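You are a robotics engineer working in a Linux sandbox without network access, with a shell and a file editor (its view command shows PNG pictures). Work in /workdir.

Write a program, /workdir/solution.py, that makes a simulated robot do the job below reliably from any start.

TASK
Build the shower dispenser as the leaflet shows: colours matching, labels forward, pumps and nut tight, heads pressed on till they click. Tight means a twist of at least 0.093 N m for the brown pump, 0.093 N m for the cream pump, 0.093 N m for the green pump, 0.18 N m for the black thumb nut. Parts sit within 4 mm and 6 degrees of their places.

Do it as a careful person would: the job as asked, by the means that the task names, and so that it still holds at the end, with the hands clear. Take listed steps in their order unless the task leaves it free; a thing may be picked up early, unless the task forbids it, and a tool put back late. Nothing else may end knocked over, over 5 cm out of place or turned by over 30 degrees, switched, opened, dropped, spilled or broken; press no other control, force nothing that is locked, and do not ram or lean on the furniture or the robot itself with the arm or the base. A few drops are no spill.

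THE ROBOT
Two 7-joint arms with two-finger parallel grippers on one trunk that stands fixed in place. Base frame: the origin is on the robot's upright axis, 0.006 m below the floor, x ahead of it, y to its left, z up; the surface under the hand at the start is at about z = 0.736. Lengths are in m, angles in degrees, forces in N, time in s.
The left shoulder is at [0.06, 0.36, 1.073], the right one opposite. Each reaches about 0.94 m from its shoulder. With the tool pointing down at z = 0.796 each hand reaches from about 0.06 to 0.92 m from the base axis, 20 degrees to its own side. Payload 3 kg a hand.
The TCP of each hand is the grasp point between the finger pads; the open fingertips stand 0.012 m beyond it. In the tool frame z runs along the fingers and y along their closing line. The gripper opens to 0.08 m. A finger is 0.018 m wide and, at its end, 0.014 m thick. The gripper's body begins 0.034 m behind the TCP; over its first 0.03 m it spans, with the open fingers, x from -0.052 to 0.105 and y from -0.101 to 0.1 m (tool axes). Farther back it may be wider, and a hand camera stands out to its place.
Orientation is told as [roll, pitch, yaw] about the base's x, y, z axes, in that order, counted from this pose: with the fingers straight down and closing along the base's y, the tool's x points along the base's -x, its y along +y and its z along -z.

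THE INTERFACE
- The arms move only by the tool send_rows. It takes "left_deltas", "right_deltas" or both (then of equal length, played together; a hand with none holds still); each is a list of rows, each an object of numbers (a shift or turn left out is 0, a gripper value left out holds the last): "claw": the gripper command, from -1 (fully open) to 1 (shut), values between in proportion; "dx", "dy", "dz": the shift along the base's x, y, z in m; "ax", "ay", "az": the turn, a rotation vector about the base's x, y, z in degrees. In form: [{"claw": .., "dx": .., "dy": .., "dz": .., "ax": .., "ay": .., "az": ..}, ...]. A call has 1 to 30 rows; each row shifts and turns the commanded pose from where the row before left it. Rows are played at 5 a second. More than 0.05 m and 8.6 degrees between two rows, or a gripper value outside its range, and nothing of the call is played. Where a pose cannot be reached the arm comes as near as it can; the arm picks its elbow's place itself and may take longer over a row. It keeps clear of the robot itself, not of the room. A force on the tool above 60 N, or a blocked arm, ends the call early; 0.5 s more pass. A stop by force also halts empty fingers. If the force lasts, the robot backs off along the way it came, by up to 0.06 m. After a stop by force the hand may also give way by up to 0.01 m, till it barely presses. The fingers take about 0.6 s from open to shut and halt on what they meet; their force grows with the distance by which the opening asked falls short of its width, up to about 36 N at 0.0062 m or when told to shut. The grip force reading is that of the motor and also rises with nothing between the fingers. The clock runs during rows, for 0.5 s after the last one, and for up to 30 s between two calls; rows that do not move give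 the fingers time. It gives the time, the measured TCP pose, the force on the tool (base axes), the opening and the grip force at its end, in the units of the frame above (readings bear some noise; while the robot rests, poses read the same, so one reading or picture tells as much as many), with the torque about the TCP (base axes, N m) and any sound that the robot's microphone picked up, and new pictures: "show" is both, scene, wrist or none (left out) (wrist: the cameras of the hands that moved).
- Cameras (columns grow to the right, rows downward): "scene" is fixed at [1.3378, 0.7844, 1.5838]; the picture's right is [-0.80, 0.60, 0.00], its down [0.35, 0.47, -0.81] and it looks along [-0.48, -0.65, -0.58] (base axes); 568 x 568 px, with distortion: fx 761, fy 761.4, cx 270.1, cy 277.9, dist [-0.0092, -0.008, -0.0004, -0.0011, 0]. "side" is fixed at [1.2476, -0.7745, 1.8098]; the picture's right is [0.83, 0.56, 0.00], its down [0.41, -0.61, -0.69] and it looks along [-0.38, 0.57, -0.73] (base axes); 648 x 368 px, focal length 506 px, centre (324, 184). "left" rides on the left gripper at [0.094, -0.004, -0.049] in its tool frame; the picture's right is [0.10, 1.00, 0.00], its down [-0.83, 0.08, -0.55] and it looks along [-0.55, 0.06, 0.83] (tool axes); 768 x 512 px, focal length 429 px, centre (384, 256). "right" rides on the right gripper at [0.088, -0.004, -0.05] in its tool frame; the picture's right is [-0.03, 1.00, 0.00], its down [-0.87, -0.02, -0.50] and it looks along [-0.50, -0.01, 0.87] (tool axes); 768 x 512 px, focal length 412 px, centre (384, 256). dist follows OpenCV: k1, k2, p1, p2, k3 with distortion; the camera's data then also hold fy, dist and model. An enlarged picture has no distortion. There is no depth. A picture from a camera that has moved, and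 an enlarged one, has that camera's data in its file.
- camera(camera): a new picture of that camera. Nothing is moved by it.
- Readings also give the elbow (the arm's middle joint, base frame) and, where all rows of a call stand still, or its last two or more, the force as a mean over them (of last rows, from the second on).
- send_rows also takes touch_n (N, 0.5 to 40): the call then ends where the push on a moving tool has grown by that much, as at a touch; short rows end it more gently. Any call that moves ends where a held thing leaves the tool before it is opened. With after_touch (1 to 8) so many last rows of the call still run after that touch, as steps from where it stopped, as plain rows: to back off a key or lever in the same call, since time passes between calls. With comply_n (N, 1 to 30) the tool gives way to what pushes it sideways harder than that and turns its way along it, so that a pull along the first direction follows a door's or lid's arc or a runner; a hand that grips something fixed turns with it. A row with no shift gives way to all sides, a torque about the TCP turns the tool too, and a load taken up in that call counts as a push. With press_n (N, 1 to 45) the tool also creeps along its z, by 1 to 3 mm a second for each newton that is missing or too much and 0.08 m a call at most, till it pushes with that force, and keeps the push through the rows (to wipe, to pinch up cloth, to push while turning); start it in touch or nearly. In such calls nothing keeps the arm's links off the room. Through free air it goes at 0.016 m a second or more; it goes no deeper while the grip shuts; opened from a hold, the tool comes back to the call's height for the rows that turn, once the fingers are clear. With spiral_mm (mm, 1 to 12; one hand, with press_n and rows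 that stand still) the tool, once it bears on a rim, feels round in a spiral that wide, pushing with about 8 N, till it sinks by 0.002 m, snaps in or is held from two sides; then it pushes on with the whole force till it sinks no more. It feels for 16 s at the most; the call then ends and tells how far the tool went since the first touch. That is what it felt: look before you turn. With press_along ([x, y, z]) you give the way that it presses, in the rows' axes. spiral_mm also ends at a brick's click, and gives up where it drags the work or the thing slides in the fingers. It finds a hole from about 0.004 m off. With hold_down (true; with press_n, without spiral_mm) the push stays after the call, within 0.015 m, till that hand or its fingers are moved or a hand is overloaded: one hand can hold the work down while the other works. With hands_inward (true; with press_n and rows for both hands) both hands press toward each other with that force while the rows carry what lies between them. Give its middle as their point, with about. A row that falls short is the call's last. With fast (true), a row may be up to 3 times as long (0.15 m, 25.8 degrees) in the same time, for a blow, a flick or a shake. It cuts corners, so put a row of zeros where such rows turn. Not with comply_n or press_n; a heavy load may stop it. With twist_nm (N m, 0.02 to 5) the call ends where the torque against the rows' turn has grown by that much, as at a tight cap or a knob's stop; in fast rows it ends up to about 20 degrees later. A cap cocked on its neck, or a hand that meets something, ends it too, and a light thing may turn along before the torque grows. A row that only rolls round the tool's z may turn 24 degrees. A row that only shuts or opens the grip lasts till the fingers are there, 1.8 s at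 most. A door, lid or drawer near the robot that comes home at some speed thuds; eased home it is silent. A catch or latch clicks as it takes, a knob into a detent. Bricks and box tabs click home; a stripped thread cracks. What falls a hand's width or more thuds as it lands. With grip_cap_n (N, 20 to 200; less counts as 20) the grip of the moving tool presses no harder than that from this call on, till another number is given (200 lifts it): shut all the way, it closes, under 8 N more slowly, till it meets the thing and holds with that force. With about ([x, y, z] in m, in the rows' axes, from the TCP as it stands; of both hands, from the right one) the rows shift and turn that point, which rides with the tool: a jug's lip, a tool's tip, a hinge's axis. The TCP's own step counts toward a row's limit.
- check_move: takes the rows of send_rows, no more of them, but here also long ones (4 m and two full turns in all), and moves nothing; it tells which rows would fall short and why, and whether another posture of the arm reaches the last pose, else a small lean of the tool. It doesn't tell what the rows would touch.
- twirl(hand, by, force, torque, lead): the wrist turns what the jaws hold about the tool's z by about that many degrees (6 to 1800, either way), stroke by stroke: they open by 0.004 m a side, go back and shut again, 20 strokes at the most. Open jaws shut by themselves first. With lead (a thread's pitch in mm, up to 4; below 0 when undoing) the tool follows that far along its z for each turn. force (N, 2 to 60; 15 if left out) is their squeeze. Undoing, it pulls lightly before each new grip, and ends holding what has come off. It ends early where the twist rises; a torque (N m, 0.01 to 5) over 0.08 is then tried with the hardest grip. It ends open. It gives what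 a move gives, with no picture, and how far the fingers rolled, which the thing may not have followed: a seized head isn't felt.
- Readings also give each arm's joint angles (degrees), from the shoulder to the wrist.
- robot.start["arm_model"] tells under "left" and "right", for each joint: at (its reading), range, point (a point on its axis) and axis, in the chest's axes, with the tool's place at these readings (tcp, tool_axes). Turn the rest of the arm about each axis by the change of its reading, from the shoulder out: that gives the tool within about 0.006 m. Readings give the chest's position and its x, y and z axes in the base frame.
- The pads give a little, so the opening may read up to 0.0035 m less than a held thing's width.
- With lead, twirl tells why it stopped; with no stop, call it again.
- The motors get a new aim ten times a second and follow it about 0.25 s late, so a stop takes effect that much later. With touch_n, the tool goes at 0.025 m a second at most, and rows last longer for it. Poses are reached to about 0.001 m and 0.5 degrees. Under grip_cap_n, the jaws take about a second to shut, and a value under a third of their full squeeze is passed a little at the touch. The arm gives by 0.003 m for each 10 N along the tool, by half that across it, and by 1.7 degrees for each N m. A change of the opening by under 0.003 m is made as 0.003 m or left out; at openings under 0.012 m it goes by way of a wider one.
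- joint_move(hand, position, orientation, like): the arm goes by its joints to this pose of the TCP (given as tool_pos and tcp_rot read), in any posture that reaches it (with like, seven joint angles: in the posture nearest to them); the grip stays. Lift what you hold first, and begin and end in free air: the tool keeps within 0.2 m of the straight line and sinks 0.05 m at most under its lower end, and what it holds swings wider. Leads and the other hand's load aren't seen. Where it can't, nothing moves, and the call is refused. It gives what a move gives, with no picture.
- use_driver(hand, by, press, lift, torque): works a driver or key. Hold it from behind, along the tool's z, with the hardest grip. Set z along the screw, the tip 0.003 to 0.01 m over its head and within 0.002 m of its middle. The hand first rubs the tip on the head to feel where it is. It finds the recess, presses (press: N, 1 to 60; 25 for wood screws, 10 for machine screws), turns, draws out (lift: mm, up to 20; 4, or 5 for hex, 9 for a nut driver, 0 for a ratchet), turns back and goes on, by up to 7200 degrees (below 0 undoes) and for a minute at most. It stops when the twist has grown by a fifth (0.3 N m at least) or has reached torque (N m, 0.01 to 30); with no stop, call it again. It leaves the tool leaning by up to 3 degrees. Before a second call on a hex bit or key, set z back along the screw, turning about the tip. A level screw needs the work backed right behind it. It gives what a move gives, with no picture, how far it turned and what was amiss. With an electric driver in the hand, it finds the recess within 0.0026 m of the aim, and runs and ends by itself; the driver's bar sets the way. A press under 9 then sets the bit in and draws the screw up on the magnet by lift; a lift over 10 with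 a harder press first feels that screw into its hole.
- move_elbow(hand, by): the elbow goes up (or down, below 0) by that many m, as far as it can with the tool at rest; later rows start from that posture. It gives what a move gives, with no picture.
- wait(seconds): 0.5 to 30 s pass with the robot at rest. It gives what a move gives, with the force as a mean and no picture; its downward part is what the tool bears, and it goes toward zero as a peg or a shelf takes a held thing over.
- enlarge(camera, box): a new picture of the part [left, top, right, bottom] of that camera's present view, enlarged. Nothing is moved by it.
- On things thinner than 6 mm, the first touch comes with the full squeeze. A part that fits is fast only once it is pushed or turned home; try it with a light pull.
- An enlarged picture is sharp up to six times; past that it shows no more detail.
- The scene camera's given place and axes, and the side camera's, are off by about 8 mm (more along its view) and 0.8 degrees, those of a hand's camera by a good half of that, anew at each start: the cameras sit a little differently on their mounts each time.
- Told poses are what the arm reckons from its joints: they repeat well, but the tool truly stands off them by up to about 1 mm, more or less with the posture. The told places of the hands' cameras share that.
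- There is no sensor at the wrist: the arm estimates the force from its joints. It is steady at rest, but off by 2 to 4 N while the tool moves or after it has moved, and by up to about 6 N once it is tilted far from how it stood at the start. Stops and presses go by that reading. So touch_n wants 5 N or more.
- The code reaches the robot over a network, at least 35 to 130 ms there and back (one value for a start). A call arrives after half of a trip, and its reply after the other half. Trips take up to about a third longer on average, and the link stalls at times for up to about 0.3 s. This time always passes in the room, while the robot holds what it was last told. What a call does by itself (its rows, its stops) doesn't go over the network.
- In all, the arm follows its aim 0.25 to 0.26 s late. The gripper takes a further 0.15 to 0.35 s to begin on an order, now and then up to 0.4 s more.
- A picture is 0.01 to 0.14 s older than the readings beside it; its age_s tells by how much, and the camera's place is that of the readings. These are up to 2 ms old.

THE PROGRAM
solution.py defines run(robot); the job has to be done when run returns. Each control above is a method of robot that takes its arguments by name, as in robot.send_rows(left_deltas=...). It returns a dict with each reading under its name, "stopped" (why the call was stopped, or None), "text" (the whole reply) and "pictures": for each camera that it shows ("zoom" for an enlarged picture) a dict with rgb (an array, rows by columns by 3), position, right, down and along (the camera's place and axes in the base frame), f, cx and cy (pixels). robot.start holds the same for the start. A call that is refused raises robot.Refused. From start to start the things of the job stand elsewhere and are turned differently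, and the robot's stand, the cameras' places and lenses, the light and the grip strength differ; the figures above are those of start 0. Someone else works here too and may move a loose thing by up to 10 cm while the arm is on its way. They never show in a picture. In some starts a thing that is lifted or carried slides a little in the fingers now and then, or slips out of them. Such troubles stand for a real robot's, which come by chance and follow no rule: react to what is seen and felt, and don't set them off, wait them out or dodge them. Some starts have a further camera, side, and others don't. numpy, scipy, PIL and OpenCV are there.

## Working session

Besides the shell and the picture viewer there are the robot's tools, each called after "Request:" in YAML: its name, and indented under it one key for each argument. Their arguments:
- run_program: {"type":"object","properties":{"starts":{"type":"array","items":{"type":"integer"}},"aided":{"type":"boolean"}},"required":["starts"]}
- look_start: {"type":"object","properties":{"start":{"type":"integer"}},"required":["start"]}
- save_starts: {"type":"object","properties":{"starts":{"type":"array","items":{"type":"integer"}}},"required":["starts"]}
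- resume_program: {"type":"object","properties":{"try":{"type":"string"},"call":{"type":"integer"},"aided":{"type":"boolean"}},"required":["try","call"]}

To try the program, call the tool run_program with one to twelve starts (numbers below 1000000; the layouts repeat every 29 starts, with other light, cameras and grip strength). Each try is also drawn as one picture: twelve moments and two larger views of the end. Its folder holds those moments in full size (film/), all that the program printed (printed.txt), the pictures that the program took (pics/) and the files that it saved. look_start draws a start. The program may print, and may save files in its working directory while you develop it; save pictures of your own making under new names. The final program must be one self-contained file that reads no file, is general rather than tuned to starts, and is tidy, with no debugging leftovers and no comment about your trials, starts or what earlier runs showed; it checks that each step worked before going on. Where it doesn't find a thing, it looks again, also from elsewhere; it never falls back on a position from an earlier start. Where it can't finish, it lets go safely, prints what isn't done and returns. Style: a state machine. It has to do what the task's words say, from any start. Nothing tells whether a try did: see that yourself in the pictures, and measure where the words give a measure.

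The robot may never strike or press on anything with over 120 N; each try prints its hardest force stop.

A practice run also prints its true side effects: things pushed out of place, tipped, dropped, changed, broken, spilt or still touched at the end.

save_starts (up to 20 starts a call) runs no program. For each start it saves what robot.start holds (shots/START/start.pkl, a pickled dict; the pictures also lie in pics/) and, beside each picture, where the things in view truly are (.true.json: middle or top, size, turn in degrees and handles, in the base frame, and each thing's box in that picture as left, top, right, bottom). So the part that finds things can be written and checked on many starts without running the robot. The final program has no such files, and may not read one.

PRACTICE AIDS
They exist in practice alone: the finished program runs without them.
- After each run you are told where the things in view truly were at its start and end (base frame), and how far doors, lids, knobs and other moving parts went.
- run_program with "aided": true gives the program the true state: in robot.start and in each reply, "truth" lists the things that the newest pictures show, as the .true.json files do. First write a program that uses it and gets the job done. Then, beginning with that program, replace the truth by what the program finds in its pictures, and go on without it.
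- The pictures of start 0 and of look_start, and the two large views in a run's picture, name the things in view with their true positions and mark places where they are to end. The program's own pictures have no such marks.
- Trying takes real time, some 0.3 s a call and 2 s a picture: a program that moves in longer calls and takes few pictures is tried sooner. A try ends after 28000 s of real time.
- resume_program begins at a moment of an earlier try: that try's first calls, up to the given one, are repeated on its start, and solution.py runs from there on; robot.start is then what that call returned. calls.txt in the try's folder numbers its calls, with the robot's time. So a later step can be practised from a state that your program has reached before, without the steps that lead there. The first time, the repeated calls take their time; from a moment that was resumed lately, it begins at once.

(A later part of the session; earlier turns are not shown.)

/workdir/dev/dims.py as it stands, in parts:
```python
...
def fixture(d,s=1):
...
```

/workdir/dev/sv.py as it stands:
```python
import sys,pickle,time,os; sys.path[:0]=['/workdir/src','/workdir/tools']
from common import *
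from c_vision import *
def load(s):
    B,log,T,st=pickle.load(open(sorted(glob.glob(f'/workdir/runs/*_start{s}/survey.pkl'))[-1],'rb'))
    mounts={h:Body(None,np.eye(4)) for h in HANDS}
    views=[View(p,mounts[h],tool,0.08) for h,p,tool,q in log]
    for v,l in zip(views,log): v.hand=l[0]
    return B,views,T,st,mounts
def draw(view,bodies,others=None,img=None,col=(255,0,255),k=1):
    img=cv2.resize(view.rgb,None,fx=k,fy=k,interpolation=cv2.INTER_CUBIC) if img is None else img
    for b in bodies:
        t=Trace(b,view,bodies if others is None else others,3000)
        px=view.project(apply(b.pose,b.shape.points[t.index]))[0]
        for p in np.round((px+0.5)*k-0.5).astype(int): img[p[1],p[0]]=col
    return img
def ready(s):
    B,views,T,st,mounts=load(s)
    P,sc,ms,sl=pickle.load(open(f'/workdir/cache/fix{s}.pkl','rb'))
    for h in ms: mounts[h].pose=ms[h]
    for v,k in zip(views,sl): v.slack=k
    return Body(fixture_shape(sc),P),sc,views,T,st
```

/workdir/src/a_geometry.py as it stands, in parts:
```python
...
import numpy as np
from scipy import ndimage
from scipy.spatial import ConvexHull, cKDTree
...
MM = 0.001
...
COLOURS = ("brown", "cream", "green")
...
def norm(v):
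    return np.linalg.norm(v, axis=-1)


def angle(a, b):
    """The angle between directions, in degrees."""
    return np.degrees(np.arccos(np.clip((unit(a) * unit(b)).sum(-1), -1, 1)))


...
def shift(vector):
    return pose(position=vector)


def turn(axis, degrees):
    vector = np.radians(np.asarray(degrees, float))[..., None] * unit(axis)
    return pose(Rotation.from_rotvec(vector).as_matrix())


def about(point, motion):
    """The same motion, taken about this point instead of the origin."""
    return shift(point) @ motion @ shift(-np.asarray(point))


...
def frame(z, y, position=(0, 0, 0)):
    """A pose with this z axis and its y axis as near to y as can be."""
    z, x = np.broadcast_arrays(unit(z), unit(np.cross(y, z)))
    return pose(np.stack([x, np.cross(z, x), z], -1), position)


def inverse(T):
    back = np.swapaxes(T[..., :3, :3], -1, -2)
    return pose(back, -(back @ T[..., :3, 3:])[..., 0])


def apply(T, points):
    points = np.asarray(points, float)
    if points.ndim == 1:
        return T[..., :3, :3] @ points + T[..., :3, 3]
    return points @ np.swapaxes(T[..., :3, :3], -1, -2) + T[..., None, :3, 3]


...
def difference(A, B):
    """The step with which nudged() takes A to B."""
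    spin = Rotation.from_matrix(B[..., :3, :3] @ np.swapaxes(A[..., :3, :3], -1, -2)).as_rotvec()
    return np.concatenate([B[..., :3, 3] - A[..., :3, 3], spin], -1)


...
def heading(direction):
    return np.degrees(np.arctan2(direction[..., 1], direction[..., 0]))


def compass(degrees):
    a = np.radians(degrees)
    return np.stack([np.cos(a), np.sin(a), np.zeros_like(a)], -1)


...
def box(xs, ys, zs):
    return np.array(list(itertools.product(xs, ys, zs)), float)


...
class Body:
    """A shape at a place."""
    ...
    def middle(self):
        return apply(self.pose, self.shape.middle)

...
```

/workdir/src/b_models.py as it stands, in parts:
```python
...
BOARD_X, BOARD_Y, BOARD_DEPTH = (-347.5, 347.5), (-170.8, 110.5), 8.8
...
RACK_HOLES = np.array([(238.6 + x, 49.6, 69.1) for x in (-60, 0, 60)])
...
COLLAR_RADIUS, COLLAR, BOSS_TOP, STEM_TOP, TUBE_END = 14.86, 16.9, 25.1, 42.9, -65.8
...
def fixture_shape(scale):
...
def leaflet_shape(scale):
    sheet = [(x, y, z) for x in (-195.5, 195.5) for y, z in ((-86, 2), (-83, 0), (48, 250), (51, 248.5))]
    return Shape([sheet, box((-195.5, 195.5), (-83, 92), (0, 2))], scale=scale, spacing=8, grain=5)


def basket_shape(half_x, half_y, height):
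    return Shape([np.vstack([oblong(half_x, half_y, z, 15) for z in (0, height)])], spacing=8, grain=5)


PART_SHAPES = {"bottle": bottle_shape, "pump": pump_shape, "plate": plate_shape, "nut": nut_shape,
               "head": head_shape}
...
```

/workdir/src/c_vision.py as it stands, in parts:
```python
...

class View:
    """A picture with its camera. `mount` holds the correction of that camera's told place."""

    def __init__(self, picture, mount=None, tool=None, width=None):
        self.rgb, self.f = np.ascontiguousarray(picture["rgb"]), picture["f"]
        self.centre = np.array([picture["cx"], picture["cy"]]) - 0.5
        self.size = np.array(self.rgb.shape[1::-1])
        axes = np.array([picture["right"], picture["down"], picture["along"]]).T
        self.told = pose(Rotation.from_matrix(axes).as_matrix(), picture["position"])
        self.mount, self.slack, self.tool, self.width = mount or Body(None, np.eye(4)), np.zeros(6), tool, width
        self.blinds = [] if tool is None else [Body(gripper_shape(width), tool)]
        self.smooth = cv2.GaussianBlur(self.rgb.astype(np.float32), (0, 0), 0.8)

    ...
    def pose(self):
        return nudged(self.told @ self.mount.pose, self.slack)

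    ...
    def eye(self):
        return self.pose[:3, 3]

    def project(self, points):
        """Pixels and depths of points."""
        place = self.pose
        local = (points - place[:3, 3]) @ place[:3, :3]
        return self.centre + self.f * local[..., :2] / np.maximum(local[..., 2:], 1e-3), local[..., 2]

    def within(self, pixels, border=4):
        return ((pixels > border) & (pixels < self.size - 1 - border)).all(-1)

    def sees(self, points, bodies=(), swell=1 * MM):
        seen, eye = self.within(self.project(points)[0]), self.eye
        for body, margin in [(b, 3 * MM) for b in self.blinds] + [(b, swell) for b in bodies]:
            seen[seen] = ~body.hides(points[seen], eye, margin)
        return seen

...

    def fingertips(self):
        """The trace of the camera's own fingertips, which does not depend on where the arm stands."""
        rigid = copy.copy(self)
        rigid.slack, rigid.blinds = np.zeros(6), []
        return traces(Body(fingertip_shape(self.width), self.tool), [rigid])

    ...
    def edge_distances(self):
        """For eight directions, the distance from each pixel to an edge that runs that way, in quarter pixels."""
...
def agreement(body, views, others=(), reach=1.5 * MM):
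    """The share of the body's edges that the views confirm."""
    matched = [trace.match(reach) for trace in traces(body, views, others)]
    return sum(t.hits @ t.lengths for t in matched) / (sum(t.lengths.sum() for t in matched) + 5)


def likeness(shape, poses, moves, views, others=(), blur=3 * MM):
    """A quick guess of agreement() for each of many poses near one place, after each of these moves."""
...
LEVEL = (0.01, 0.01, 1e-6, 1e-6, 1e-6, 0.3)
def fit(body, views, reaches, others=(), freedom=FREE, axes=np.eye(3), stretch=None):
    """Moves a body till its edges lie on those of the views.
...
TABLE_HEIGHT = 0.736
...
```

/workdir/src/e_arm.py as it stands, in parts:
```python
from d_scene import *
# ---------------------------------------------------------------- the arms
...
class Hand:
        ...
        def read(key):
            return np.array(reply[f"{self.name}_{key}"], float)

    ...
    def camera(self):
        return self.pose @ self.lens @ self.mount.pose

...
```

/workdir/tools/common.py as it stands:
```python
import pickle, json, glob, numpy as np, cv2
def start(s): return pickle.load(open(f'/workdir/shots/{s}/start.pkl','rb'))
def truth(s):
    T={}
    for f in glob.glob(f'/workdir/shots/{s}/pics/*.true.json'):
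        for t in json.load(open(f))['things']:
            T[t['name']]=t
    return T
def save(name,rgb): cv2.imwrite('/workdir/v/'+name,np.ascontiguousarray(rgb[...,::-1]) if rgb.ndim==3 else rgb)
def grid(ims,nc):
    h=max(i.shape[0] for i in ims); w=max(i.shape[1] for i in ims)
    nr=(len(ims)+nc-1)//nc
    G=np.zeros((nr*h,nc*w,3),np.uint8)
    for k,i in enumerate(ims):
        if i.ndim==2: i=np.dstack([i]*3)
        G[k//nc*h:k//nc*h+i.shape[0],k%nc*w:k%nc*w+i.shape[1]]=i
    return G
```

View /workdir/v/a.png

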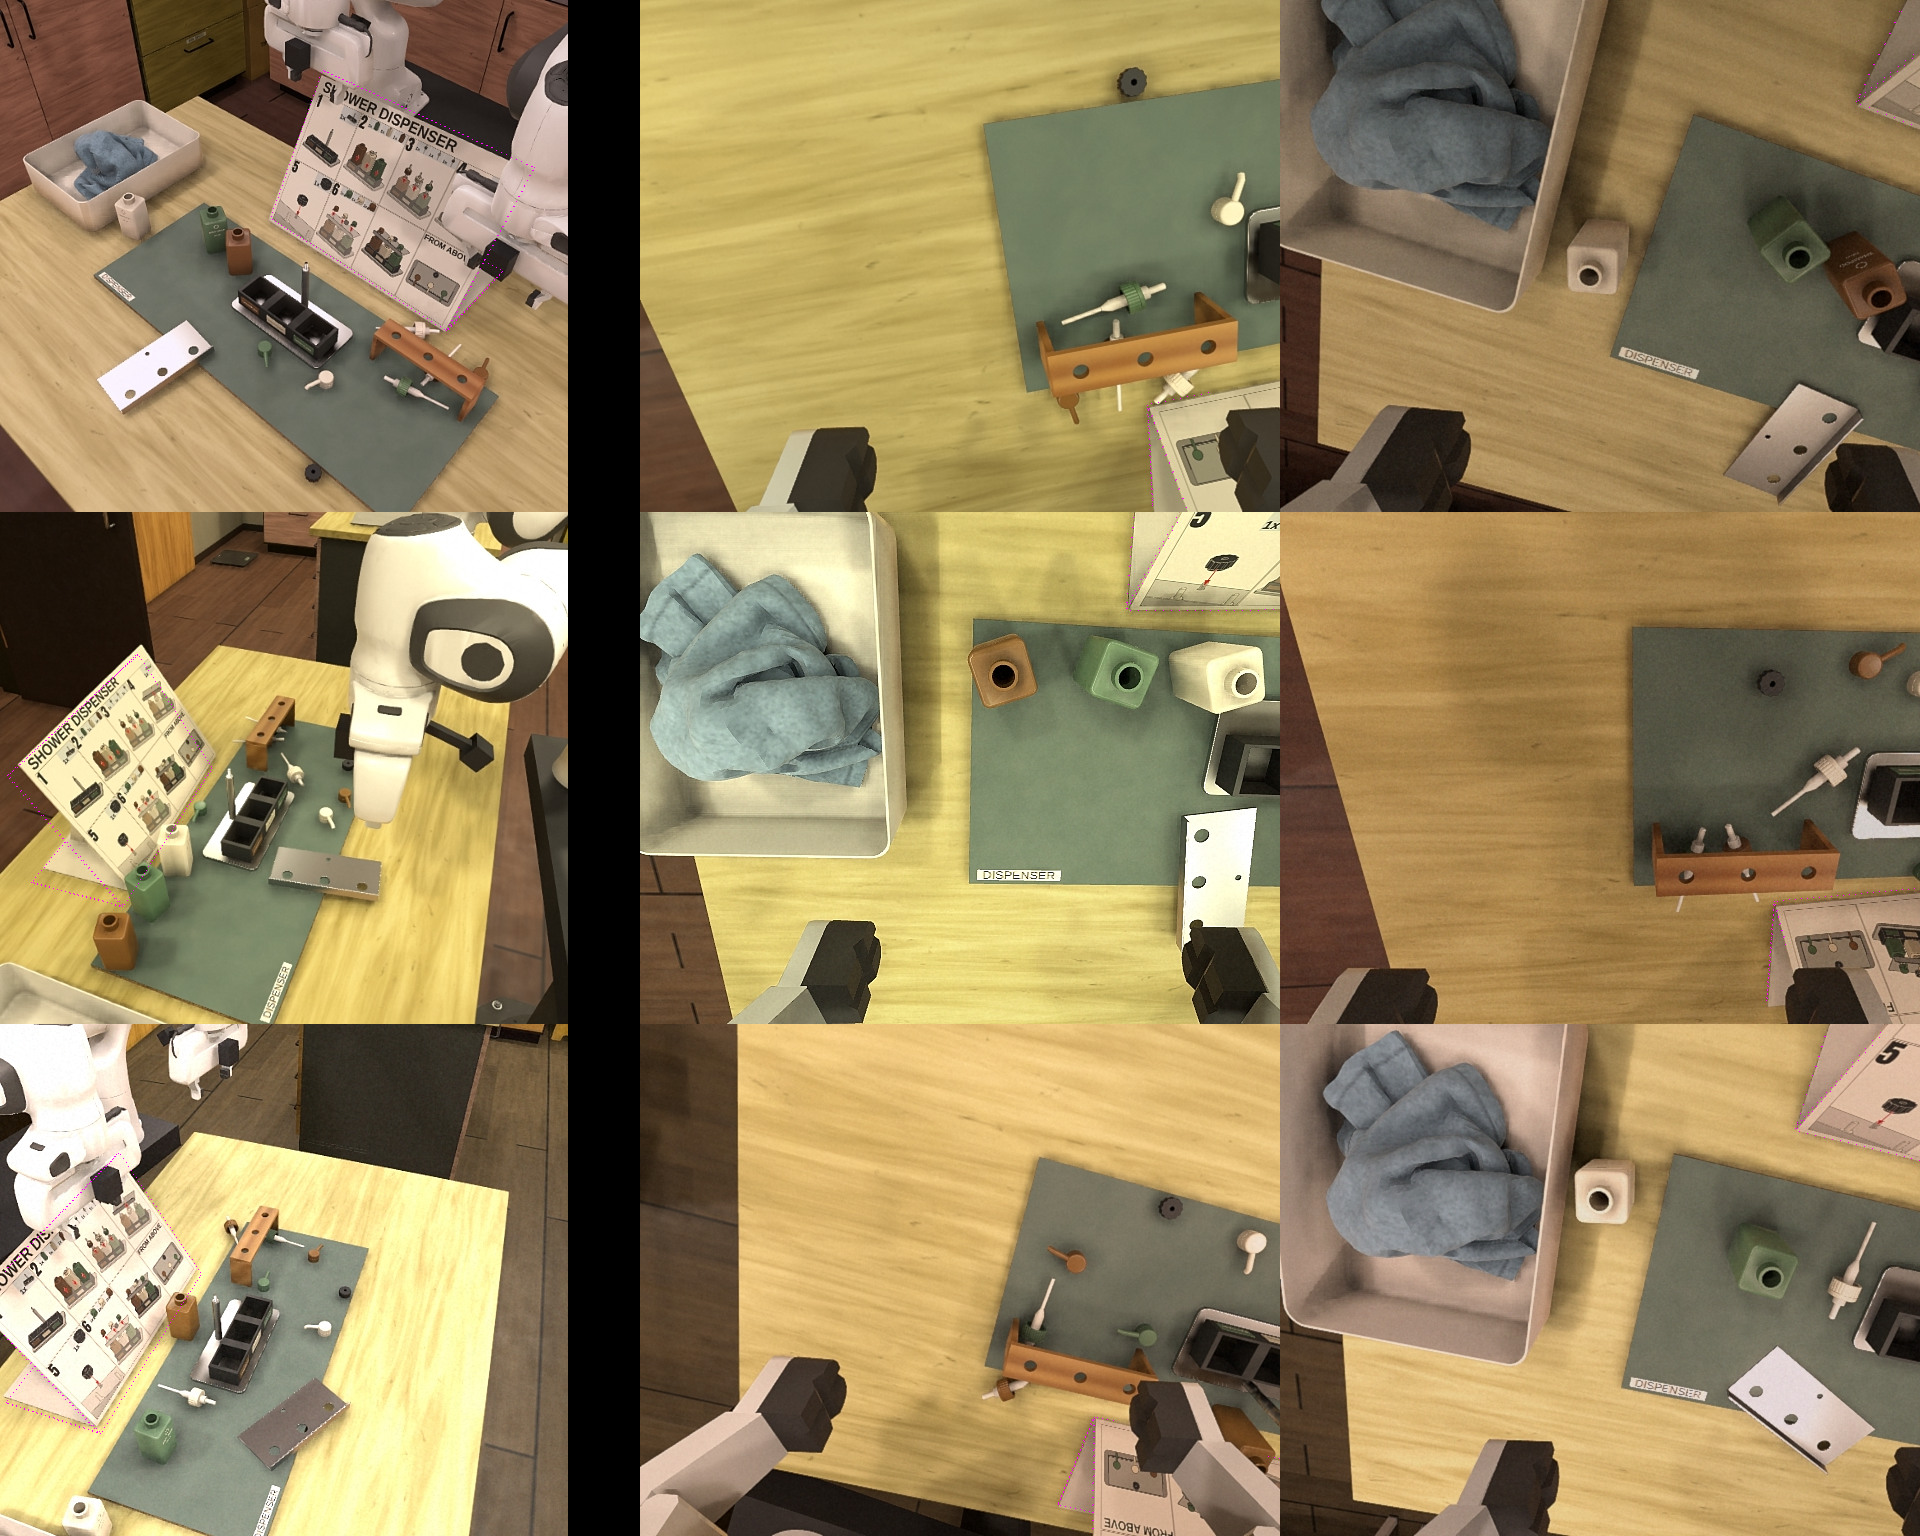

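```bash
cd /workdir && cat >> src/c_vision.py <<'E'


# ---------------------------------------------------------------- the things round the board

def edge_support(starts, ends, views):
    """How well the views show a straight edge between each of these pairs of points."""
    points = np.linspace(*np.broadcast_arrays(starts, ends), 24)
    hits = total = 0
    for view in views:
        pixels = view.project(points)[0]
        seen = view.within(pixels)
        way = np.round(heading(pixels[-1] - pixels[0]) / 22.5).astype(int) % 8
        column, row = np.moveaxis(np.clip(pixels.round(), 0, view.size - 1).astype(int), -1, 0)
        hits = hits + (seen * np.exp(-(view.edge_distances[way, row, column] / 8) ** 2)).sum(0)
        total = total + seen.sum(0)
    return hits / (total + 20)


def find_leaflet(table, views):
    """The leaflet on its stand behind the board. table is the fixture's frame, lowered to the table's top."""
    places = table @ shift(box([0], np.arange(0.125, 0.3, 0.002), [0]))[:, None] @ turn(Z, np.arange(-15, 15, 0.5))
    support = edge_support(apply(places, -0.17 * X), apply(places, 0.17 * X), views)
    foot = places[np.unravel_index(support.argmax(), support.shape)]
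    ends = []
    for side in (-1, 1):
        corners = box(side * np.arange(0.08, 0.36, 0.001), [0], [0])
        support = edge_support(apply(foot, corners), apply(foot, corners + [0, 0.11, 0.204]), views)
        ends.append(corners[np.flatnonzero(support > 0.7 * support.max())[-1], 0] - side * 1.5 * MM)
    scale = (ends[1] - ends[0]) / 0.391
    leaflet = Body(leaflet_shape(scale), foot @ shift([np.mean(ends), 0.086 * scale, 0]))
    leaflet.shape = leaflet_shape(scale * fit(leaflet, views, (4, 3), freedom=LEVEL, stretch=[[1, 1, 1]])[0])
    return leaflet if 0.85 < scale < 1.35 else None


def find_basket(table, views):
    """The basket, by its rim round the blue cloth in it."""
    cells = box(np.arange(-0.9, 0.9, 0.01), np.arange(-0.4, 0.4, 0.01), [0.04])
    blue = np.zeros(len(cells))
    for view in views:
        hues = view.hues(apply(table, cells))
        blue += view.sees(apply(table, cells)) * np.where(hues[:, 2] - hues[:, 1] > 0.3, 1, -1)
    if (blue > 0).sum() < 30:
        return None
    cloth = np.median(cells[blue > 0], axis=0) * [1, 1, 0]
    offsets, heights, best = np.arange(0.07, 0.23, 0.0015), np.arange(0.066, 0.11, 0.003), (0, None)
    for yaw in np.arange(-10, 11):
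        place = table @ shift(cloth) @ turn(Z, yaw)
        sides, middles = place @ turn(Z, [0, 90, 180, 270]), box(offsets, [0], heights)
        support = edge_support(apply(sides, middles - 0.08 * Y), apply(sides, middles + 0.08 * Y), views)
        support = support.reshape(4, len(offsets), -1) + 0.3 * offsets[:, None]
        score = support.max(1).sum(0)
        if score.max() > best[0]:
            east, north, west, south = offsets[support[..., score.argmax()].argmax(1)] + 2 * MM
            shape = basket_shape((east + west) / 2 / MM, (north + south) / 2 / MM, heights[score.argmax()] / MM + 1)
            best = (score.max(), Body(shape, place @ shift([(east - west) / 2, (north - south) / 2, 0])))
    return best[1]
E
python - <<'E'
s=open('src/c_vision.py').read()
s=s.replace('''    def fingertips(self):''','''    def balance(self, fixture, scale):
        """Takes the board's colour as the measure of all others in this view."""
        spots = apply(fixture.pose, box(np.linspace(*BOARD_X, 90), np.linspace(*BOARD_Y, 36), [0]) * MM * scale)
        colours = np.log(self.colours(spots[self.sees(spots, [fixture])]) + 8)
        if len(colours) > 10:
            self.board = np.median(colours, axis=0)

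    def hues(self, points):
        """Light, redness and blueness at these points, as logarithms against the board's."""
        red, green, blue = np.moveaxis(np.log(self.colours(points) + 8) - self.board, -1, 0)
        return np.stack([(red + green + blue) / 3, red - green, blue - green], -1)

    def fingertips(self):''')
open('src/c_vision.py','w').write(s)
s=open('dev/sv.py').read()
s=s.replace("    return Body(fixture_shape(sc),P),sc,views,T,st","    F=Body(fixture_shape(sc),P)\n    for v in views: v.balance(F,sc)\n    return F,sc,views,T,st")
open('dev/sv.py','w').write(s)
E
cat > dev/t7.py <<'E'
from sv import *
for s in map(int,sys.argv[1:]):
    F,sc,views,T,st=ready(s); tb=F.pose@shift(-Z*BOARD_DEPTH*MM*sc); t0=time.time()
    L=T.get('shower dispenser leaflet'); K=T.get('pyjama basket')
    lf=find_leaflet(tb,views); bk=find_basket(tb,views)
    o=[s,round(time.time()-t0,1)]
    if lf: o+=[((apply(inverse(lf.pose),L['centre'])-lf.shape.middle)/MM).round(),round((np.ptp(lf.shape.corners[:,0])-L['size'][0])/MM)]
    if bk:
        c=apply(inverse(F.pose),apply(bk.pose,bk.shape.corners)); m=apply(inverse(F.pose),K['centre']); h=np.array(K['size'])[[1,0,2]]/2
        o+=[((c.max(0)-m-h)/MM).round(),((m-h-c.min(0))/MM).round()[:2]]
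    print(*o)
E
OPENBLAS_NUM_THREADS=1 python dev/t7.py $(seq 0 28) | paste - -
```

```text
Traceback (most recent call last):
  File "/workdir/dev/t7.py", line 5, in <module>
    lf=find_leaflet(tb,views); bk=find_basket(tb,views)
                                  ~~~~~~~~~~~^^^^^^^^^^
  File "/workdir/src/c_vision.py", line 360, in find_basket
    hues = view.hues(apply(table, cells))
  File "/workdir/src/c_vision.py", line 52, in hues
    red, green, blue = np.moveaxis(np.log(self.colours(points) + 8) - self.board, -1, 0)
                                                                      ^^^^^^^^^^
AttributeError: 'View' object has no attribute 'board'
```

```bash
cd /workdir && cat > dev/t8.py <<'E'
# reference poses of the parts from truth + fit
from sv import *
NAMES={**{(k,c):f'{c} {n}' for c in COLOURS for k,n in (('bottle','dispenser bottle'),('pump','pump'),('head','pump head'))},('plate',None):'lock plate',('nut',None):'black thumb nut'}
if __name__=='__main__':
  for s in map(int,sys.argv[1:]):
    F,sc,views,T,st=ready(s); tb=F.pose@shift(-Z*BOARD_DEPTH*MM*sc); t0=time.time()
    lf=find_leaflet(tb,views); bk=find_basket(tb,views); others=[b for b in (F,lf,bk) if b]
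    out={}; o=[]
    for key,name in NAMES.items():
        t=T[name]; sh=PART_SHAPES[key[0]](sc); tl=t.get('tilt',0) or 0
        az=np.arange(0,360,4.) if tl>1 else np.zeros(1)
        R=turn(compass(az),np.full(len(az),tl))
        if tl<45: R=turn(Z,t['yaw']-heading(R[:,:3,0]))@R
        else: R=(frame(R[:,:3,2],Z)[:,None]@turn(Z,{'bottle':np.arange(0,90,10),'head':np.arange(0,360,15)}.get(key[0],[0]))).reshape(-1,4,4)
        P=shift(t['centre'])@R@shift(-sh.middle)
        L=likeness(sh,P,np.zeros((1,3)),views,others)
        b=Body(sh,P[L.argmax()]); fit(b,views,(3,2,1.5),others,freedom=(0.002,)*3+(0.1,)*3)
        out[key]=b.pose; ag=agreement(b,views,others); e=norm(b.middle-t['centre'])/MM
        if key[0]=='bottle': others.append(b)
        o.append('%.2f'%ag+('(%s %s %.1f)'%(*key,e) if e>2.5 or ag<0.45 else ''))
    pickle.dump((out,lf and (lf.pose,lf.shape),bk and (bk.pose,bk.shape)),open(f'/workdir/cache/ref{s}.pkl','wb'))
    print(s,*o,flush=True)
E
export OPENBLAS_NUM_THREADS=1; (python dev/t8.py $(seq 0 14) > /tmp/o1 2>&1 & python dev/t8.py $(seq 15 28) > /tmp/o2 2>&1; wait); cat /tmp/o1 /tmp/o2 | sed 's/0\././g'
```

```text
Traceback (most recent call last):
  File "/workdir/dev/t8.py", line 7, in <module>
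    lf=find_leaflet(tb,views); bk=find_basket(tb,views); others=[b for b in (F,lf,bk) if b]
                                  ~~~~~~~~~~~^^^^^^^^^^
  File "/workdir/src/c_vision.py", line 360, in find_basket
    hues = view.hues(apply(table, cells))
  File "/workdir/src/c_vision.py", line 52, in hues
    red, green, blue = np.moveaxis(np.log(self.colours(points) + 8) - self.board, -1, 0)
                                                                      ^^^^^^^^^^
AttributeError: 'View' object has no attribute 'board'
Traceback (most recent call last):
  File "/workdir/dev/t8.py", line 7, in <module>
    lf=find_leaflet(tb,views); bk=find_basket(tb,views); others=[b for b in (F,lf,bk) if b]
                                  ~~~~~~~~~~~^^^^^^^^^^
  File "/workdir/src/c_vision.py", line 360, in find_basket
    hues = view.hues(apply(table, cells))
  File "/workdir/src/c_vision.py", line 52, in hues
    red, green, blue = np.moveaxis(np.log(self.colours(points) + 8) - self.board, -1, 0)
                                                                      ^^^^^^^^^^
AttributeError: 'View' object has no attribute 'board'
```

```bash
cd /workdir && sed -i 's/np.linspace(\*BOARD_Y, 36), \[0\])/np.linspace(*BOARD_Y, 36), [2])/' src/c_vision.py; export OPENBLAS_NUM_THREADS=1;  (python dev/t7.py $(seq 0 14) > /tmp/o1 2>&1 & python dev/t7.py $(seq 15 28) > /tmp/o2 2>&1; wait); cat /tmp/o1 /tmp/o2 | tr -d '.' | tr -s ' '| paste - -
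```

```text
0 11 [-1 -1 -2] 1	1 11 [ 1 -3 -1] -1
2 10 [-0 -2 -2] -1	3 11 [ 0 -5 -3] 0
4 11 [-0 -2 -2] 0	5 11 [-1 -2 -2] 0
6 11 [-7 -1 3] -11	7 11 [ 0 -3 -2] -1
8 11 [-1 -3 -1] 0	9 11 [ 5 -0 1] -10
10 11 [-0 -3 -2] 0	11 11 [ 1 -3 -4] -1
12 11 [-0 -1 -1] 0	13 11
14 11 [-0 -2 -2] 0	15 11 [-0 -2 -1] 1
16 10 [-0 -3 -2] 0	17 11 [ 5 -2 2] -11
18 11 [ 1 -4 -2] 1	19 11 [-0 -3 -2] 1
20 11 [-1 -3 -1] -1	21 11 [-0 -2 -2] 0
22 11 [-1 -3 -2] 0	23 11 [-0 -2 -1] 0
24 11 [-1 -2 -1] 0	25 11 [-0 -3 -2] 0
26 11 [-0 -0 -1] 1	27 11 [ 1 -3 -2] 0
28 11 [-0 -2 -1] 0	
```

```bash
cd /workdir && sed -i 's/hues\[:, 2\] - hues\[:, 1\] > 0.3, 1/(hues[:, 2] > 0.08) \& (hues[:, 1] < 0.05), 1/' src/c_vision.py; export OPENBLAS_NUM_THREADS=1;  (python dev/t7.py $(seq 0 14) > /tmp/o1 2>&1 & python dev/t7.py $(seq 15 28) > /tmp/o2 2>&1; wait); cat /tmp/o1 /tmp/o2 | tr -d '.' | tr -s ' '| sed 's/ [0-9]* \[[^]]*\] [-0-9]*//' | paste - - -;  (python dev/t8.py $(seq 0 14) > /tmp/o1 2>&1 & python dev/t8.py $(seq 15 28) > /tmp/o2 2>&1; wait); cat /tmp/o1 /tmp/o2 | sed 's/0\.//g'
```

```text
0 [ 4 -1 4] [-5 -0]	1 [ -3 -68 -2] [-32 1]	2 [ 2 -1 2] [-1 2]
3 [-3 7 -1] [2 0]	4 [ -1 -53 -5] [-47 3]	5 [ -0 -70 -2] [0 1]
6 [ 2 -1 3] [-3 -1]	7 [ 3 -4 2] [124 2]	8 [3 2 2] [-3 2]
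9 [3 1 1] [-2 3]	10 [4 2 3] [-3 2]	11 [2 1 6] [114 1]
12 [ 3 -3 5] [-5 2]	13[-53 1]	14 [ 3 -3 2] [-2 1]
15 [-2 -0 -4] [-49 3]	16 [ 3 -2 5] [-1 0]	17 [-1 -0 3] [-1 3]
18 [ 49 4 -22] [-46 15]	19 [-2 22 -3] [3 1]	20 [2 1 2] [-1 3]
21 [-1 4 -0] [-44 0]	22 [ -1 -72 1] [-0 2]	23 [-3 21 -3] [4 1]
24 [ 2 -71 2] [-1 -1]	25 [ 2 70 3] [-2 2]	26 [ 1 -69 1] [-37 2]
27 [-2 2 -4] [3 2]	28 [2 2 2] [-2 -1]	
0 78 80 74 88 76 82 67 75 50 75 74
1 81 79 75 78 77 74 66 74 51 78 73
2 81 76 72 82 81 77 73 74 52 80 76
3 78 77 69 82 81 75 70 72(pump green 2.6) 49 79 73
4 79 79 78 85 74 73 70 70 76 81 77
5 75 73 69 77 74 75 63 69 46 76 74
6 83 74 78 88 79 80 70 65 47 79 76
7 79 76 78 79 76 80 67 71 50 81 76
8 75 79 62 81 79 83 67 73 39(head green 1.7) 76 80
9 78 77 67 80 74 77 70 77 51 80 75
10 81 75 76 84 79 71 57 75 50 83 78
11 74(bottle brown 3.3) 75(pump brown 2.9) 75 83(bottle cream 3.8) 53 72 69(bottle green 2.7) 76(pump green 2.9) 52 80(plate None 3.1) 78
12 76 81 77 85 76 80 71 72 57 79 77
13 84 80 77 85 77 83 73 76 73 76 81
14 78 61 72 86 80 82 69 76 52 72 76
15 78 76 72 85 72 77 71 77 52 75 76
16 80 77 64 79 77 77 68 76 49 74 67
17 79 80 70 72(bottle cream 4.1) 75 77 71 75 49 81 72
18 83 76 71 89 75 81 77 71 52 84 79
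19 84 68 78 77 78 80 74 69 65 80 69
20 73 81 75 79 68 74 69 71 44(head green 1.2) 73 73
21 78 81 72 89 81 83 73 72 50 86 81
22 84 80 73 85 79 76 62 68 48 74 72
23 79 79 66 81 79 72 66 74 53 79 75
24 81 81 75 79 74 82 76 77 50 76 82
25 79 79 77 84 74 79 66 69 56 77 76
26 77 79 60 79 76 82 73 72 63 69 65
27 77 71 78 78 72 77 65 76 54 74 75
28 80 76 63 78 77 78 66 67 66 72 76
```

```bash
cd /workdir && cat >> dev/sv.py <<'E'
def ref(s,sc):
    out,lf,bk=pickle.load(open(f'/workdir/cache/ref{s}.pkl','rb'))
    return {k:Body(PART_SHAPES[k[0]](sc),p) for k,p in out.items()}
E
cat > dev/t9.py <<'E'
from sv import *
rows=[]
for s in range(29):
    F,sc,views,T,st=ready(s); P=ref(s,sc)
    for v in views:
        for k,b in P.items():
            if k[0]=='plate': continue
            c=b.shape.solids[0].mean(0); r={'bottle':0.017,'pump':0.006,'head':0.007,'nut':0.007}[k[0]]
            pts=apply(b.pose,c+box(*[[-r,0,r]]*3)); m=v.sees(pts,[F]+[o for o in P.values() if o is not b])
            if m.mean()>0.7: rows.append((s,k[0],k[1] or 'black',np.median(v.hues(pts[m]),0)))
        for name,pts in (('table',box(np.linspace(-.35,.35,30),[-0.2,-0.25],[-0.005])),('cloth',box(np.linspace(-.58,-.52,5),np.linspace(0,0.08,5),[0.04]))):
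            pts=apply(F.pose,pts); m=v.sees(pts,[F])
            if m.sum()>10: rows.append((s,name,name,np.median(v.hues(pts[m]),0)))
pickle.dump(rows,open('/tmp/rows.pkl','wb'))
import collections
G=collections.defaultdict(list)
for r in rows: G[r[2],r[1]].append(r[3])
for k in sorted(G): print(k,*[np.percentile(np.array(G[k])[:,i],[0,5,50,95,100]).round(2) for i in range(3)])
ims=[]
for s in (5,8,20,22,6,2,13,16):
    F,sc,views,T,st=ready(s); P=ref(s,sc)
    for k in (('head','green'),('pump','cream')):
        n=0
        for v in views[::-1]:
            p=v.project(P[k].middle)[0].astype(int)
            if v.within(p,50) and v.sees(P[k].middle[None],[F])[0] and n<2: n+=1; ims.append(cv2.resize(v.rgb[p[1]-50:p[1]+50,p[0]-50:p[0]+50],None,fx=1.6,fy=1.6,interpolation=cv2.INTER_CUBIC))
save('a.png',grid(ims,8))
E
OPENBLAS_NUM_THREADS=1 python dev/t9.py
```

```text
('black', 'nut') [-0.86 -0.6  -0.41 -0.24 -0.14] [0.09 0.09 0.12 0.17 0.23] [-0.04 -0.    0.07  0.1   0.11]
('brown', 'bottle') [-0.71 -0.63 -0.39 -0.11 -0.  ] [0.31 0.35 0.4  0.46 0.49] [-0.54 -0.49 -0.33 -0.2  -0.15]
('brown', 'head') [-0.51 -0.38 -0.07  0.14  0.22] [0.22 0.27 0.37 0.45 0.47] [-0.55 -0.38 -0.23 -0.11 -0.06]
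('brown', 'pump') [-0.66 -0.47 -0.14  0.04  0.22] [0.16 0.28 0.35 0.41 0.43] [-0.46 -0.36 -0.2  -0.09  0.02]
('cloth', 'cloth') [-0.02  0.09  0.22  0.3   0.35] [-0.1  -0.07 -0.05 -0.03 -0.02] [0.16 0.17 0.19 0.21 0.22]
('cream', 'bottle') [0.19 0.25 0.5  0.69 0.82] [0.03 0.08 0.14 0.18 0.19] [-0.07 -0.05 -0.01  0.05  0.14]
('cream', 'head') [0.16 0.45 0.64 0.76 0.83] [-0.05  0.03  0.1   0.16  0.18] [-0.04 -0.02  0.03  0.12  0.18]
('cream', 'pump') [-0.    0.17  0.52  0.71  0.77] [-0.03  0.06  0.13  0.16  0.18] [-0.07 -0.03  0.01  0.05  0.13]
('green', 'bottle') [-0.58 -0.48 -0.25 -0.04  0.08] [-0.16 -0.12 -0.08 -0.05 -0.04] [-0.23 -0.21 -0.15 -0.11 -0.07]
('green', 'head') [-0.54 -0.32  0.02  0.2   0.34] [-0.14 -0.11 -0.07 -0.03  0.  ] [-0.2  -0.18 -0.12 -0.06 -0.04]
('green', 'pump') [-0.94 -0.43 -0.04  0.17  0.2 ] [-0.11 -0.09 -0.05  0.02  0.08] [-0.17 -0.16 -0.12 -0.05 -0.02]
('table', 'table') [0.17 0.25 0.39 0.54 0.61] [0.02 0.14 0.24 0.34 0.37] [-0.39 -0.35 -0.21 -0.05  0.01]
```

View /workdir/v/a.png

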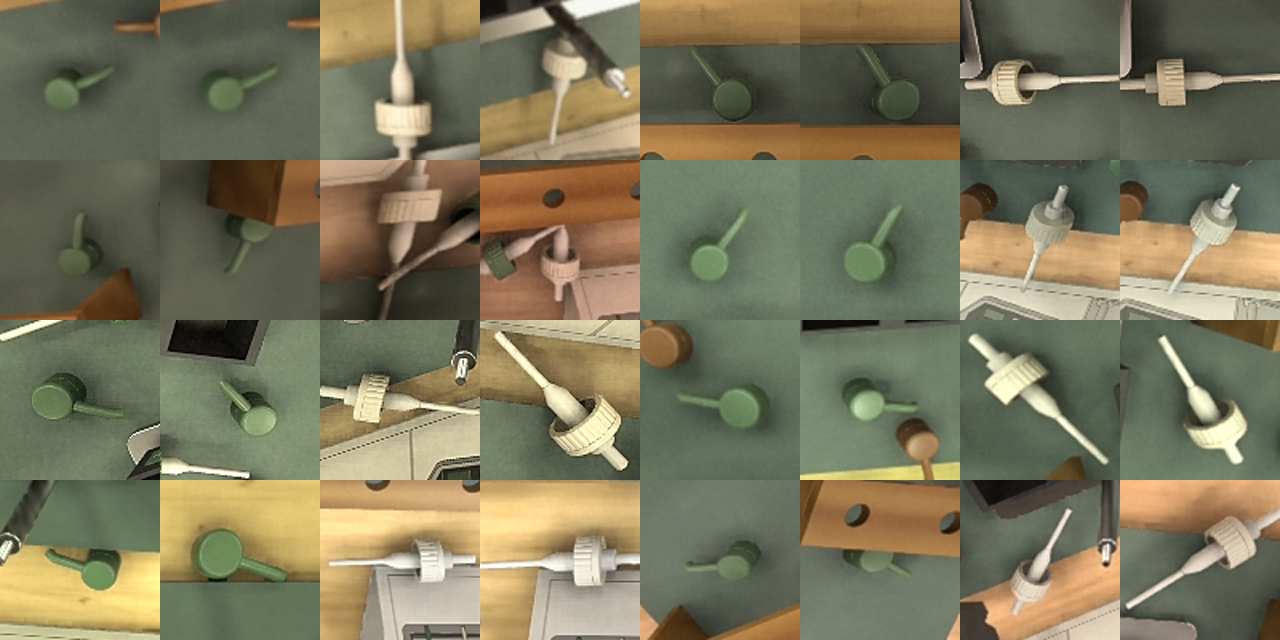

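```bash
cd /workdir && python - <<'E'
s=open('src/c_vision.py').read()
i=s.index("    def balance("); j=s.index("    def fingertips(")
s=s[:i]+'''    def balance(self, board, wood):
        """Takes the colours at these points of the board and of the table as the measure of all others."""
        if len(board) > 20:
            self.mount.board = np.median(np.log(self.colours(board) + 8), axis=0)
        self.board = self.mount.board
        if len(board) > 20 and len(wood) > 20:
            self.mount.wood = np.median(self.hues(wood), axis=1)
        self.wood = self.mount.wood

    def hues(self, points):
        """Light, redness and blueness at these points, as logarithms against the board's."""
        red, green, blue = np.moveaxis(np.log(self.colours(points) + 8) - self.board, -1, 0)
        return (red + green + blue) / 3, red - green, blue - green

    def shows(self, colour, points):
        """How likely it is that this colour is what shows at each point."""
        (light, red, blue), (wood_light, wood_red, wood_blue) = self.hues(points), self.wood
        margins = {"green": (-0.08 - red - blue, 0.05 - red, 0.02 - blue),
                   "brown": (red - max(0.24, wood_red + 0.02), (wood_light - 0.15 - light) / 3),
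                   "cream": ((light - 0.1) / 3, 0.55 * (wood_red - wood_blue) + 0.04 - red + blue, red + blue - 0.03),
                   "black": ((-0.12 - light) / 3, red + blue - 0.08, blue + 0.05),
                   "steel": (red + blue - 0.09, blue + 0.01, red - 0.03),
                   "blue": (blue - 0.08, 0.04 - red)}[colour]
        return special.expit(np.array(margins) / 0.02).prod(0)

'''+s[j:]
s=s.replace('''class View:
    """A picture with its camera. `mount` holds the correction of that camera's told place."""
''','''class Mount:
    """What is known of one camera: the correction of its told place, and how it shows the board and the table."""

    def __init__(self):
        self.pose, self.board, self.wood = np.eye(4), np.log([110, 125, 110]), np.array([0.4, 0.24, -0.2])


class View:
    """A picture with its camera."""
''').replace("mount or Body(None, np.eye(4))","mount or Mount()")
s=s.replace('''        hues = view.hues(apply(table, cells))
        blue += view.sees(apply(table, cells)) * np.where((hues[:, 2] > 0.08) & (hues[:, 1] < 0.05), 1, -1)
''','''        blue += view.sees(apply(table, cells)) * (view.shows("blue", apply(table, cells)) - 0.5)
''')
open('src/c_vision.py','w').write(s)
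s=open('src/a_geometry.py').read()
s=s.replace("from scipy import ndimage","from scipy import ndimage, special")
open('src/a_geometry.py','w').write(s)
s=open('src/e_arm.py').read()
s=s.replace("Body(None, np.eye(4))","Mount()")
open('src/e_arm.py','w').write(s)
s=open('dev/sv.py').read()
s=s.replace("Body(None,np.eye(4))","Mount()").replace("from c_vision","from d_scene").replace("    for v in views: v.balance(F,sc)\n    return F,sc,views,T,st","    S=Scene(); S.furnish(F,sc)\n    for v in views: S.balance(v)\n    return S,views,T,st")
open('dev/sv.py','w').write(s)
E
cat > src/d_scene.py <<'E'
from c_vision import *
# ---------------------------------------------------------------- the scene

class Obstacles:
    """Points to keep clear of, above a ground whose height is given by a function."""

    FAR = 0.025

    def __init__(self, points, ground):
        self.tree, self.ground = cKDTree(points, balanced_tree=False, compact_nodes=False), ground

    def gaps(self, centres, radii):
        """The least gap that each group of balls leaves."""
        distance = self.tree.query(centres, distance_upper_bound=np.max(radii) + self.FAR, eps=0.02)[0]
        return (np.minimum(distance, centres[..., 2] - self.ground(centres)) - radii).min(-1, initial=self.FAR)


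class Part(Body):
    """A loose part of the kit. Its pose is None while it is not known where it is."""

    def __init__(self, kind, colour, shape):
        super().__init__(shape)
        self.kind, self.colour, self.name = kind, colour, f"{colour} {kind}"
        self.core = (shape.solids[0].min(0) + shape.solids[0].max(0)) / 2

    @property
    def centre(self):
        return apply(self.pose, self.core)

    def lies(self):
        """The orientations in which the part can rest, as poses that put its core at the origin."""
        side = turn(X, 90)
        ways = {"bottle": [(np.eye(4), 90, 10), (side, 360, 10), (turn(X, 55), 360, 15)],
                "pump": [(side, 360, 6), (turn(X, 79), 360, 6), (np.eye(4), 1, 1)],
                "plate": [(np.eye(4), 360, 4), (turn(X, 171), 360, 4)],
                "nut": [(np.eye(4), 1, 1), (side, 180, 20)],
                "head": [(way, 360, 15) for way in (np.eye(4), turn(X, 180), side @ turn(Z, 76), side @ turn(Z, -76))]}
        turns = [turn(Z, np.arange(0, span, step)) @ way for way, span, step in ways[self.kind]]
        return np.concatenate(turns) @ shift(-self.core)


class Scene:
    """What is known about the things on the table."""

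    def __init__(self):
        self.fixture, self.furniture, self.parts = None, [], {}
        self.random = np.random.default_rng(0)

    def furnish(self, fixture, scale):
        self.fixture, self.furniture, self.unit = fixture, [fixture], scale * MM
        self.table = fixture.pose @ shift(-Z * BOARD_DEPTH * self.unit)
        for kind, make in PART_SHAPES.items():
            shape = make(scale)
            for colour in {"plate": ["steel"], "nut": ["black"]}.get(kind, COLOURS):
                self.parts[kind, colour] = Part(kind, colour, shape)

    def at(self, millimetres):
        """Points of the fixture."""
        return apply(self.fixture.pose, np.asarray(millimetres) * self.unit)

    def bodies(self, without=()):
        return self.furniture + [part for part in self.parts.values() if part.pose is not None and part not in without]

    def ground(self, points):
        if self.fixture is None:
            return TABLE_HEIGHT + 0.29
        local = (points - self.fixture.pose[:3, 3]) @ self.fixture.pose[:3, :2] / self.unit
        inside = (np.abs(local[..., 0]) < BOARD_X[1]) & (local[..., 1] > BOARD_Y[0]) & (local[..., 1] < BOARD_Y[1])
        return np.where(inside, self.fixture.pose[2, 3], self.table[2, 3])

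    def obstacles(self, without=()):
        skins = [apply(body.pose, body.shape.skin) for body in self.bodies(without)]
        return Obstacles(np.vstack(skins + [np.zeros((1, 3))]), self.ground)

    def balance(self, view):
        board = self.at(box(np.linspace(*BOARD_X, 90), np.linspace(*BOARD_Y, 36), [2]))
        wood = self.at(box(np.linspace(-400, 400, 60), (-260, -230, -200, -185, 125, 140, 155), [2 - BOARD_DEPTH]))
        view.balance(*(spots[view.sees(spots, self.bodies())] for spots in (board, wood)))
        return view

    # -- finding parts

    def tint(self, colour, points, views, others):
        """How surely each point shows this colour in all views that see it."""
        total = count = 0
        for view in views:
            seen = view.sees(points, others)
            total, count = total + seen * np.sqrt(view.shows(colour, points)), count + seen
        return (total / (count + 0.3)) ** 2

    def seeds(self, part, views, near, radius):
        """Places where the part's colour stands out, the likeliest first."""
        size, height = {"bottle": (0.02, 0.024), "plate": (0.04, 0.004)}.get(part.kind, (0.01, 0.012))
        step, others = size / 2.5, self.bodies([part])
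        span = np.arange(-radius, radius, step)
        cells = box(span, span, [0]) + near
        cells[:, 2] = self.ground(cells) + height
        tint = np.zeros(len(cells))
        on_table = np.abs(apply(inverse(self.table), cells)[:, 1]) < 0.42
        tint[on_table] = self.tint(part.colour, cells[on_table], views, others)
        tint = tint.reshape(len(span), -1)
        blob = ndimage.gaussian_filter(tint, 1.3) - 0.9 * ndimage.gaussian_filter(tint, 6)
        peaks = np.flatnonzero((blob == ndimage.maximum_filter(blob, 7)) & (blob > 0.05))
        places, strengths = cells[peaks], blob.ravel()[peaks]
        if part.kind == "pump":
            holes = self.at(RACK_HOLES + Z * COLLAR / 2)
            places, strengths = np.vstack([places, holes]), np.r_[strengths, self.tint(part.colour, holes, views, others)]
        return [places[k] for k in np.argsort(-strengths) if strengths[k] > 0.05]

    def credit(self, part, views):
        """How well the views bear out the part's outline and colour at its pose."""
        others, solid = self.bodies([part]), part.shape.solids[0]
        inner = apply(part.pose, part.core + 0.6 * (solid - part.core)[::len(solid) // 40 + 1])
        seen = sum(view.sees(inner, others) for view in views) > 0
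        tint = self.tint(part.colour, inner[seen], views, others).mean() if seen.any() else 0
        corners = apply(part.pose, part.shape.corners)
        sunk = np.percentile(self.ground(corners) - corners[:, 2], 97)
        return agreement(part, views, others) * min(1, 0.4 + 1.5 * tint) * (sunk < 5 * MM)

    def settle(self, part, guess, views):
        """Fits the part from a rough guess, and gives its credit there."""
        others = self.bodies([part])
        for blur in (4 * MM, 3 * MM):
            spins = self.random.normal(size=(60, 3)) * 2.2 * blur / part.shape.radius * (np.arange(60) > 0)[:, None]
            poses = about(apply(guess, part.core), pose(Rotation.from_rotvec(spins).as_matrix())) @ guess
            moves = box(*[np.arange(-2, 3) * 0.7 * blur] * 3)
            scores = likeness(part.shape, poses, moves, views, others, blur) - norm(moves)
            which, move = np.unravel_index(scores.argmax(), scores.shape)
            guess = shift(moves[move]) @ poses[which]
        part.pose = guess
        fit(part, views, (4, 2.5, 1.5), others)
        return self.credit(part, views)

    def find(self, part, views, near=None, radius=0.6):
        """Seeks a part that lies loose, and tells whether it was found."""
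        others, lies, guesses = self.bodies([part]), part.lies(), []
        blur = {"bottle": 4.5 * MM, "plate": 5 * MM}.get(part.kind, 3 * MM)
        span = np.arange(-6, 7) * blur if blur > 4 * MM else np.arange(-3, 4) * blur
        moves = box(span, span, [0])
        for seed in self.seeds(part, views, self.fixture.middle if near is None else near, radius)[:10]:
            rise = self.ground(seed) - apply(lies, part.shape.corners)[..., 2].min(1) - seed[2]
            poses = shift(seed + np.outer(rise, Z) * (seed[2] < self.ground(seed) + 0.04)) @ lies
            scores = likeness(part.shape, poses, moves, views, others, blur)
            for _ in range(3):
                which, move = np.unravel_index(scores.argmax(), scores.shape)
                guesses.append((scores[which, move], shift(moves[move]) @ poses[which]))
                scores[norm(difference(poses, poses[which])[:, 3:]) < 0.7] = 0
        best = (0.35, None)
        for score, guess in sorted(guesses, key=lambda item: -item[0])[:6]:
            if score > 0.75 * max(item[0] for item in guesses) or best[1] is None:
                best = max(best, (self.settle(part, guess, views), part.pose), key=lambda item: item[0])
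        part.pose = best[1]
        return part.pose is not None
E
cat > dev/t10.py <<'E'
from sv import *
def err(p,r):
    d=norm(apply(p.pose,p.core)-apply(r.pose,p.core))/MM; a=angle(p.pose[:3,2],r.pose[:3,2])
    if p.kind=='nut': a=min(a,180-a)
    if p.kind in('head','plate'): a=np.degrees(norm(difference(p.pose,r.pose)[3:]))
    if p.kind=='bottle': a=min(np.degrees(norm(difference(p.pose,r.pose@turn(Z,k))[3:])) for k in (0,90,180,270))
    return d,a
if __name__=='__main__':
  for s in map(int,sys.argv[1:]):
    S,views,T,st=ready(s); R=ref(s,S.unit/MM); t0=time.time()
    R={(k[0],k[1] or {'plate':'steel','nut':'black'}[k[0]]):b for k,b in R.items()}
    S.furniture+=[b for b in (find_leaflet(S.table,views),find_basket(S.table,views)) if b]
    o=[]
    for k,p in S.parts.items():
        if not S.find(p,views): o.append(f'[{p.name} NONE]'); continue
        d,a=err(p,R[k]); o.append('%d'%(100*S.credit(p,views))+(f'[{p.name} {d:.1f} {a:.0f}]' if d>1.5 or a>7 else ''))
    print(s,'%.0fs'%(time.time()-t0),*o,flush=True)
E
cat > tools/par.sh <<'E'
#!/bin/bash
# par.sh script args...: split args over two processes
export OPENBLAS_NUM_THREADS=1; f=$1; shift; a=("$@"); n=$(( (${#a[@]}+1)/2 ))
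python $f "${a[@]:0:$n}" > /tmp/o1 2>&1 & python $f "${a[@]:$n}" > /tmp/o2 2>&1; wait; cat /tmp/o1 /tmp/o2
E
chmod +x tools/par.sh; tools/par.sh dev/t10.py $(seq 0 28)
```

```text
0 17s 77 87 66 79 75 75 74 72 74 82 50
1 18s 81 78 65 79 77 73 78 73 74 73 51
2 17s 81 81 72 76 80 74 79 76 71 77 52
3 21s 78 82 70 77 80 51 51[steel plate 65.8 0] 74 68 74 49
4 20s 78 84 70 79 74 69 51[steel plate 562.8 177] 77 65[brown head 1.6 179] 73 76
5 19s 74 77 63 73 74 68 75 73 71 75 46
6 17s 83 87 70 73 79 65 77 76 77 56[cream head 1.6 176] 46
7 16s 79 79 67 76 76 71 80 76 77 80 58[green head 1.5 177]
8 18s 75 81 67 78 79 72 50[steel plate 586.7 175] 80 71 82 40
9 18s 78 79 69 76 73 [green pump NONE] 56[steel plate 9.7 2] 75 66 77 50
10 19s 80 83 56 73 79 74 80 78 70 42[cream head 456.6 125] 49
11 17s 74 82 69 74 74 75 81 77 74 73 52
12 19s 76 84 70 81 75 72 79 78 77 62[cream head 1.2 180] 56
13 16s 83 84 72 80 76 75 76 80 76 82 72
14 19s 79 85 69 [brown pump NONE] 80 75 72 76 [brown head NONE] 82 50
15 20s 78 85 70 75 71 78 74 75 71 77 51
16 19s 80 78 67 77 [cream pump NONE] 76 [steel plate NONE] 67 63 77 49
17 19s 78 65[cream bottle 345.2 92] 71 80 73 75 80 72 69 76 49
18 18s 83 89 76 75 75 71 84 79 70 80 53
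19 18s 84 76 74 66 78 68 79 68 78 79 64
20 20s 72 79 69 81 67 70 70 72 74 73 48[green head 1.8 177]
21 19s 78 88 73 81 [cream pump NONE] 72 85 80 71 82 49
22 17s 84 85 62 [brown pump NONE] 78 67 73 71 72 75 47
23 18s 79 81 66 79 79 75 76 74 65 72 53
24 18s 81 78 75 80 73 76 76 82 75 82 50
25 19s 79 83 66 79 73 68 76 75 77 78 56
26 18s 77 79 73 78 79 70 68 61 59 81 62
27 19s 77 78 65 72 71 76 [steel plate NONE] 75 77 76 53
28 18s 79 78 65 75 76 67 71 76 62 77 65
```

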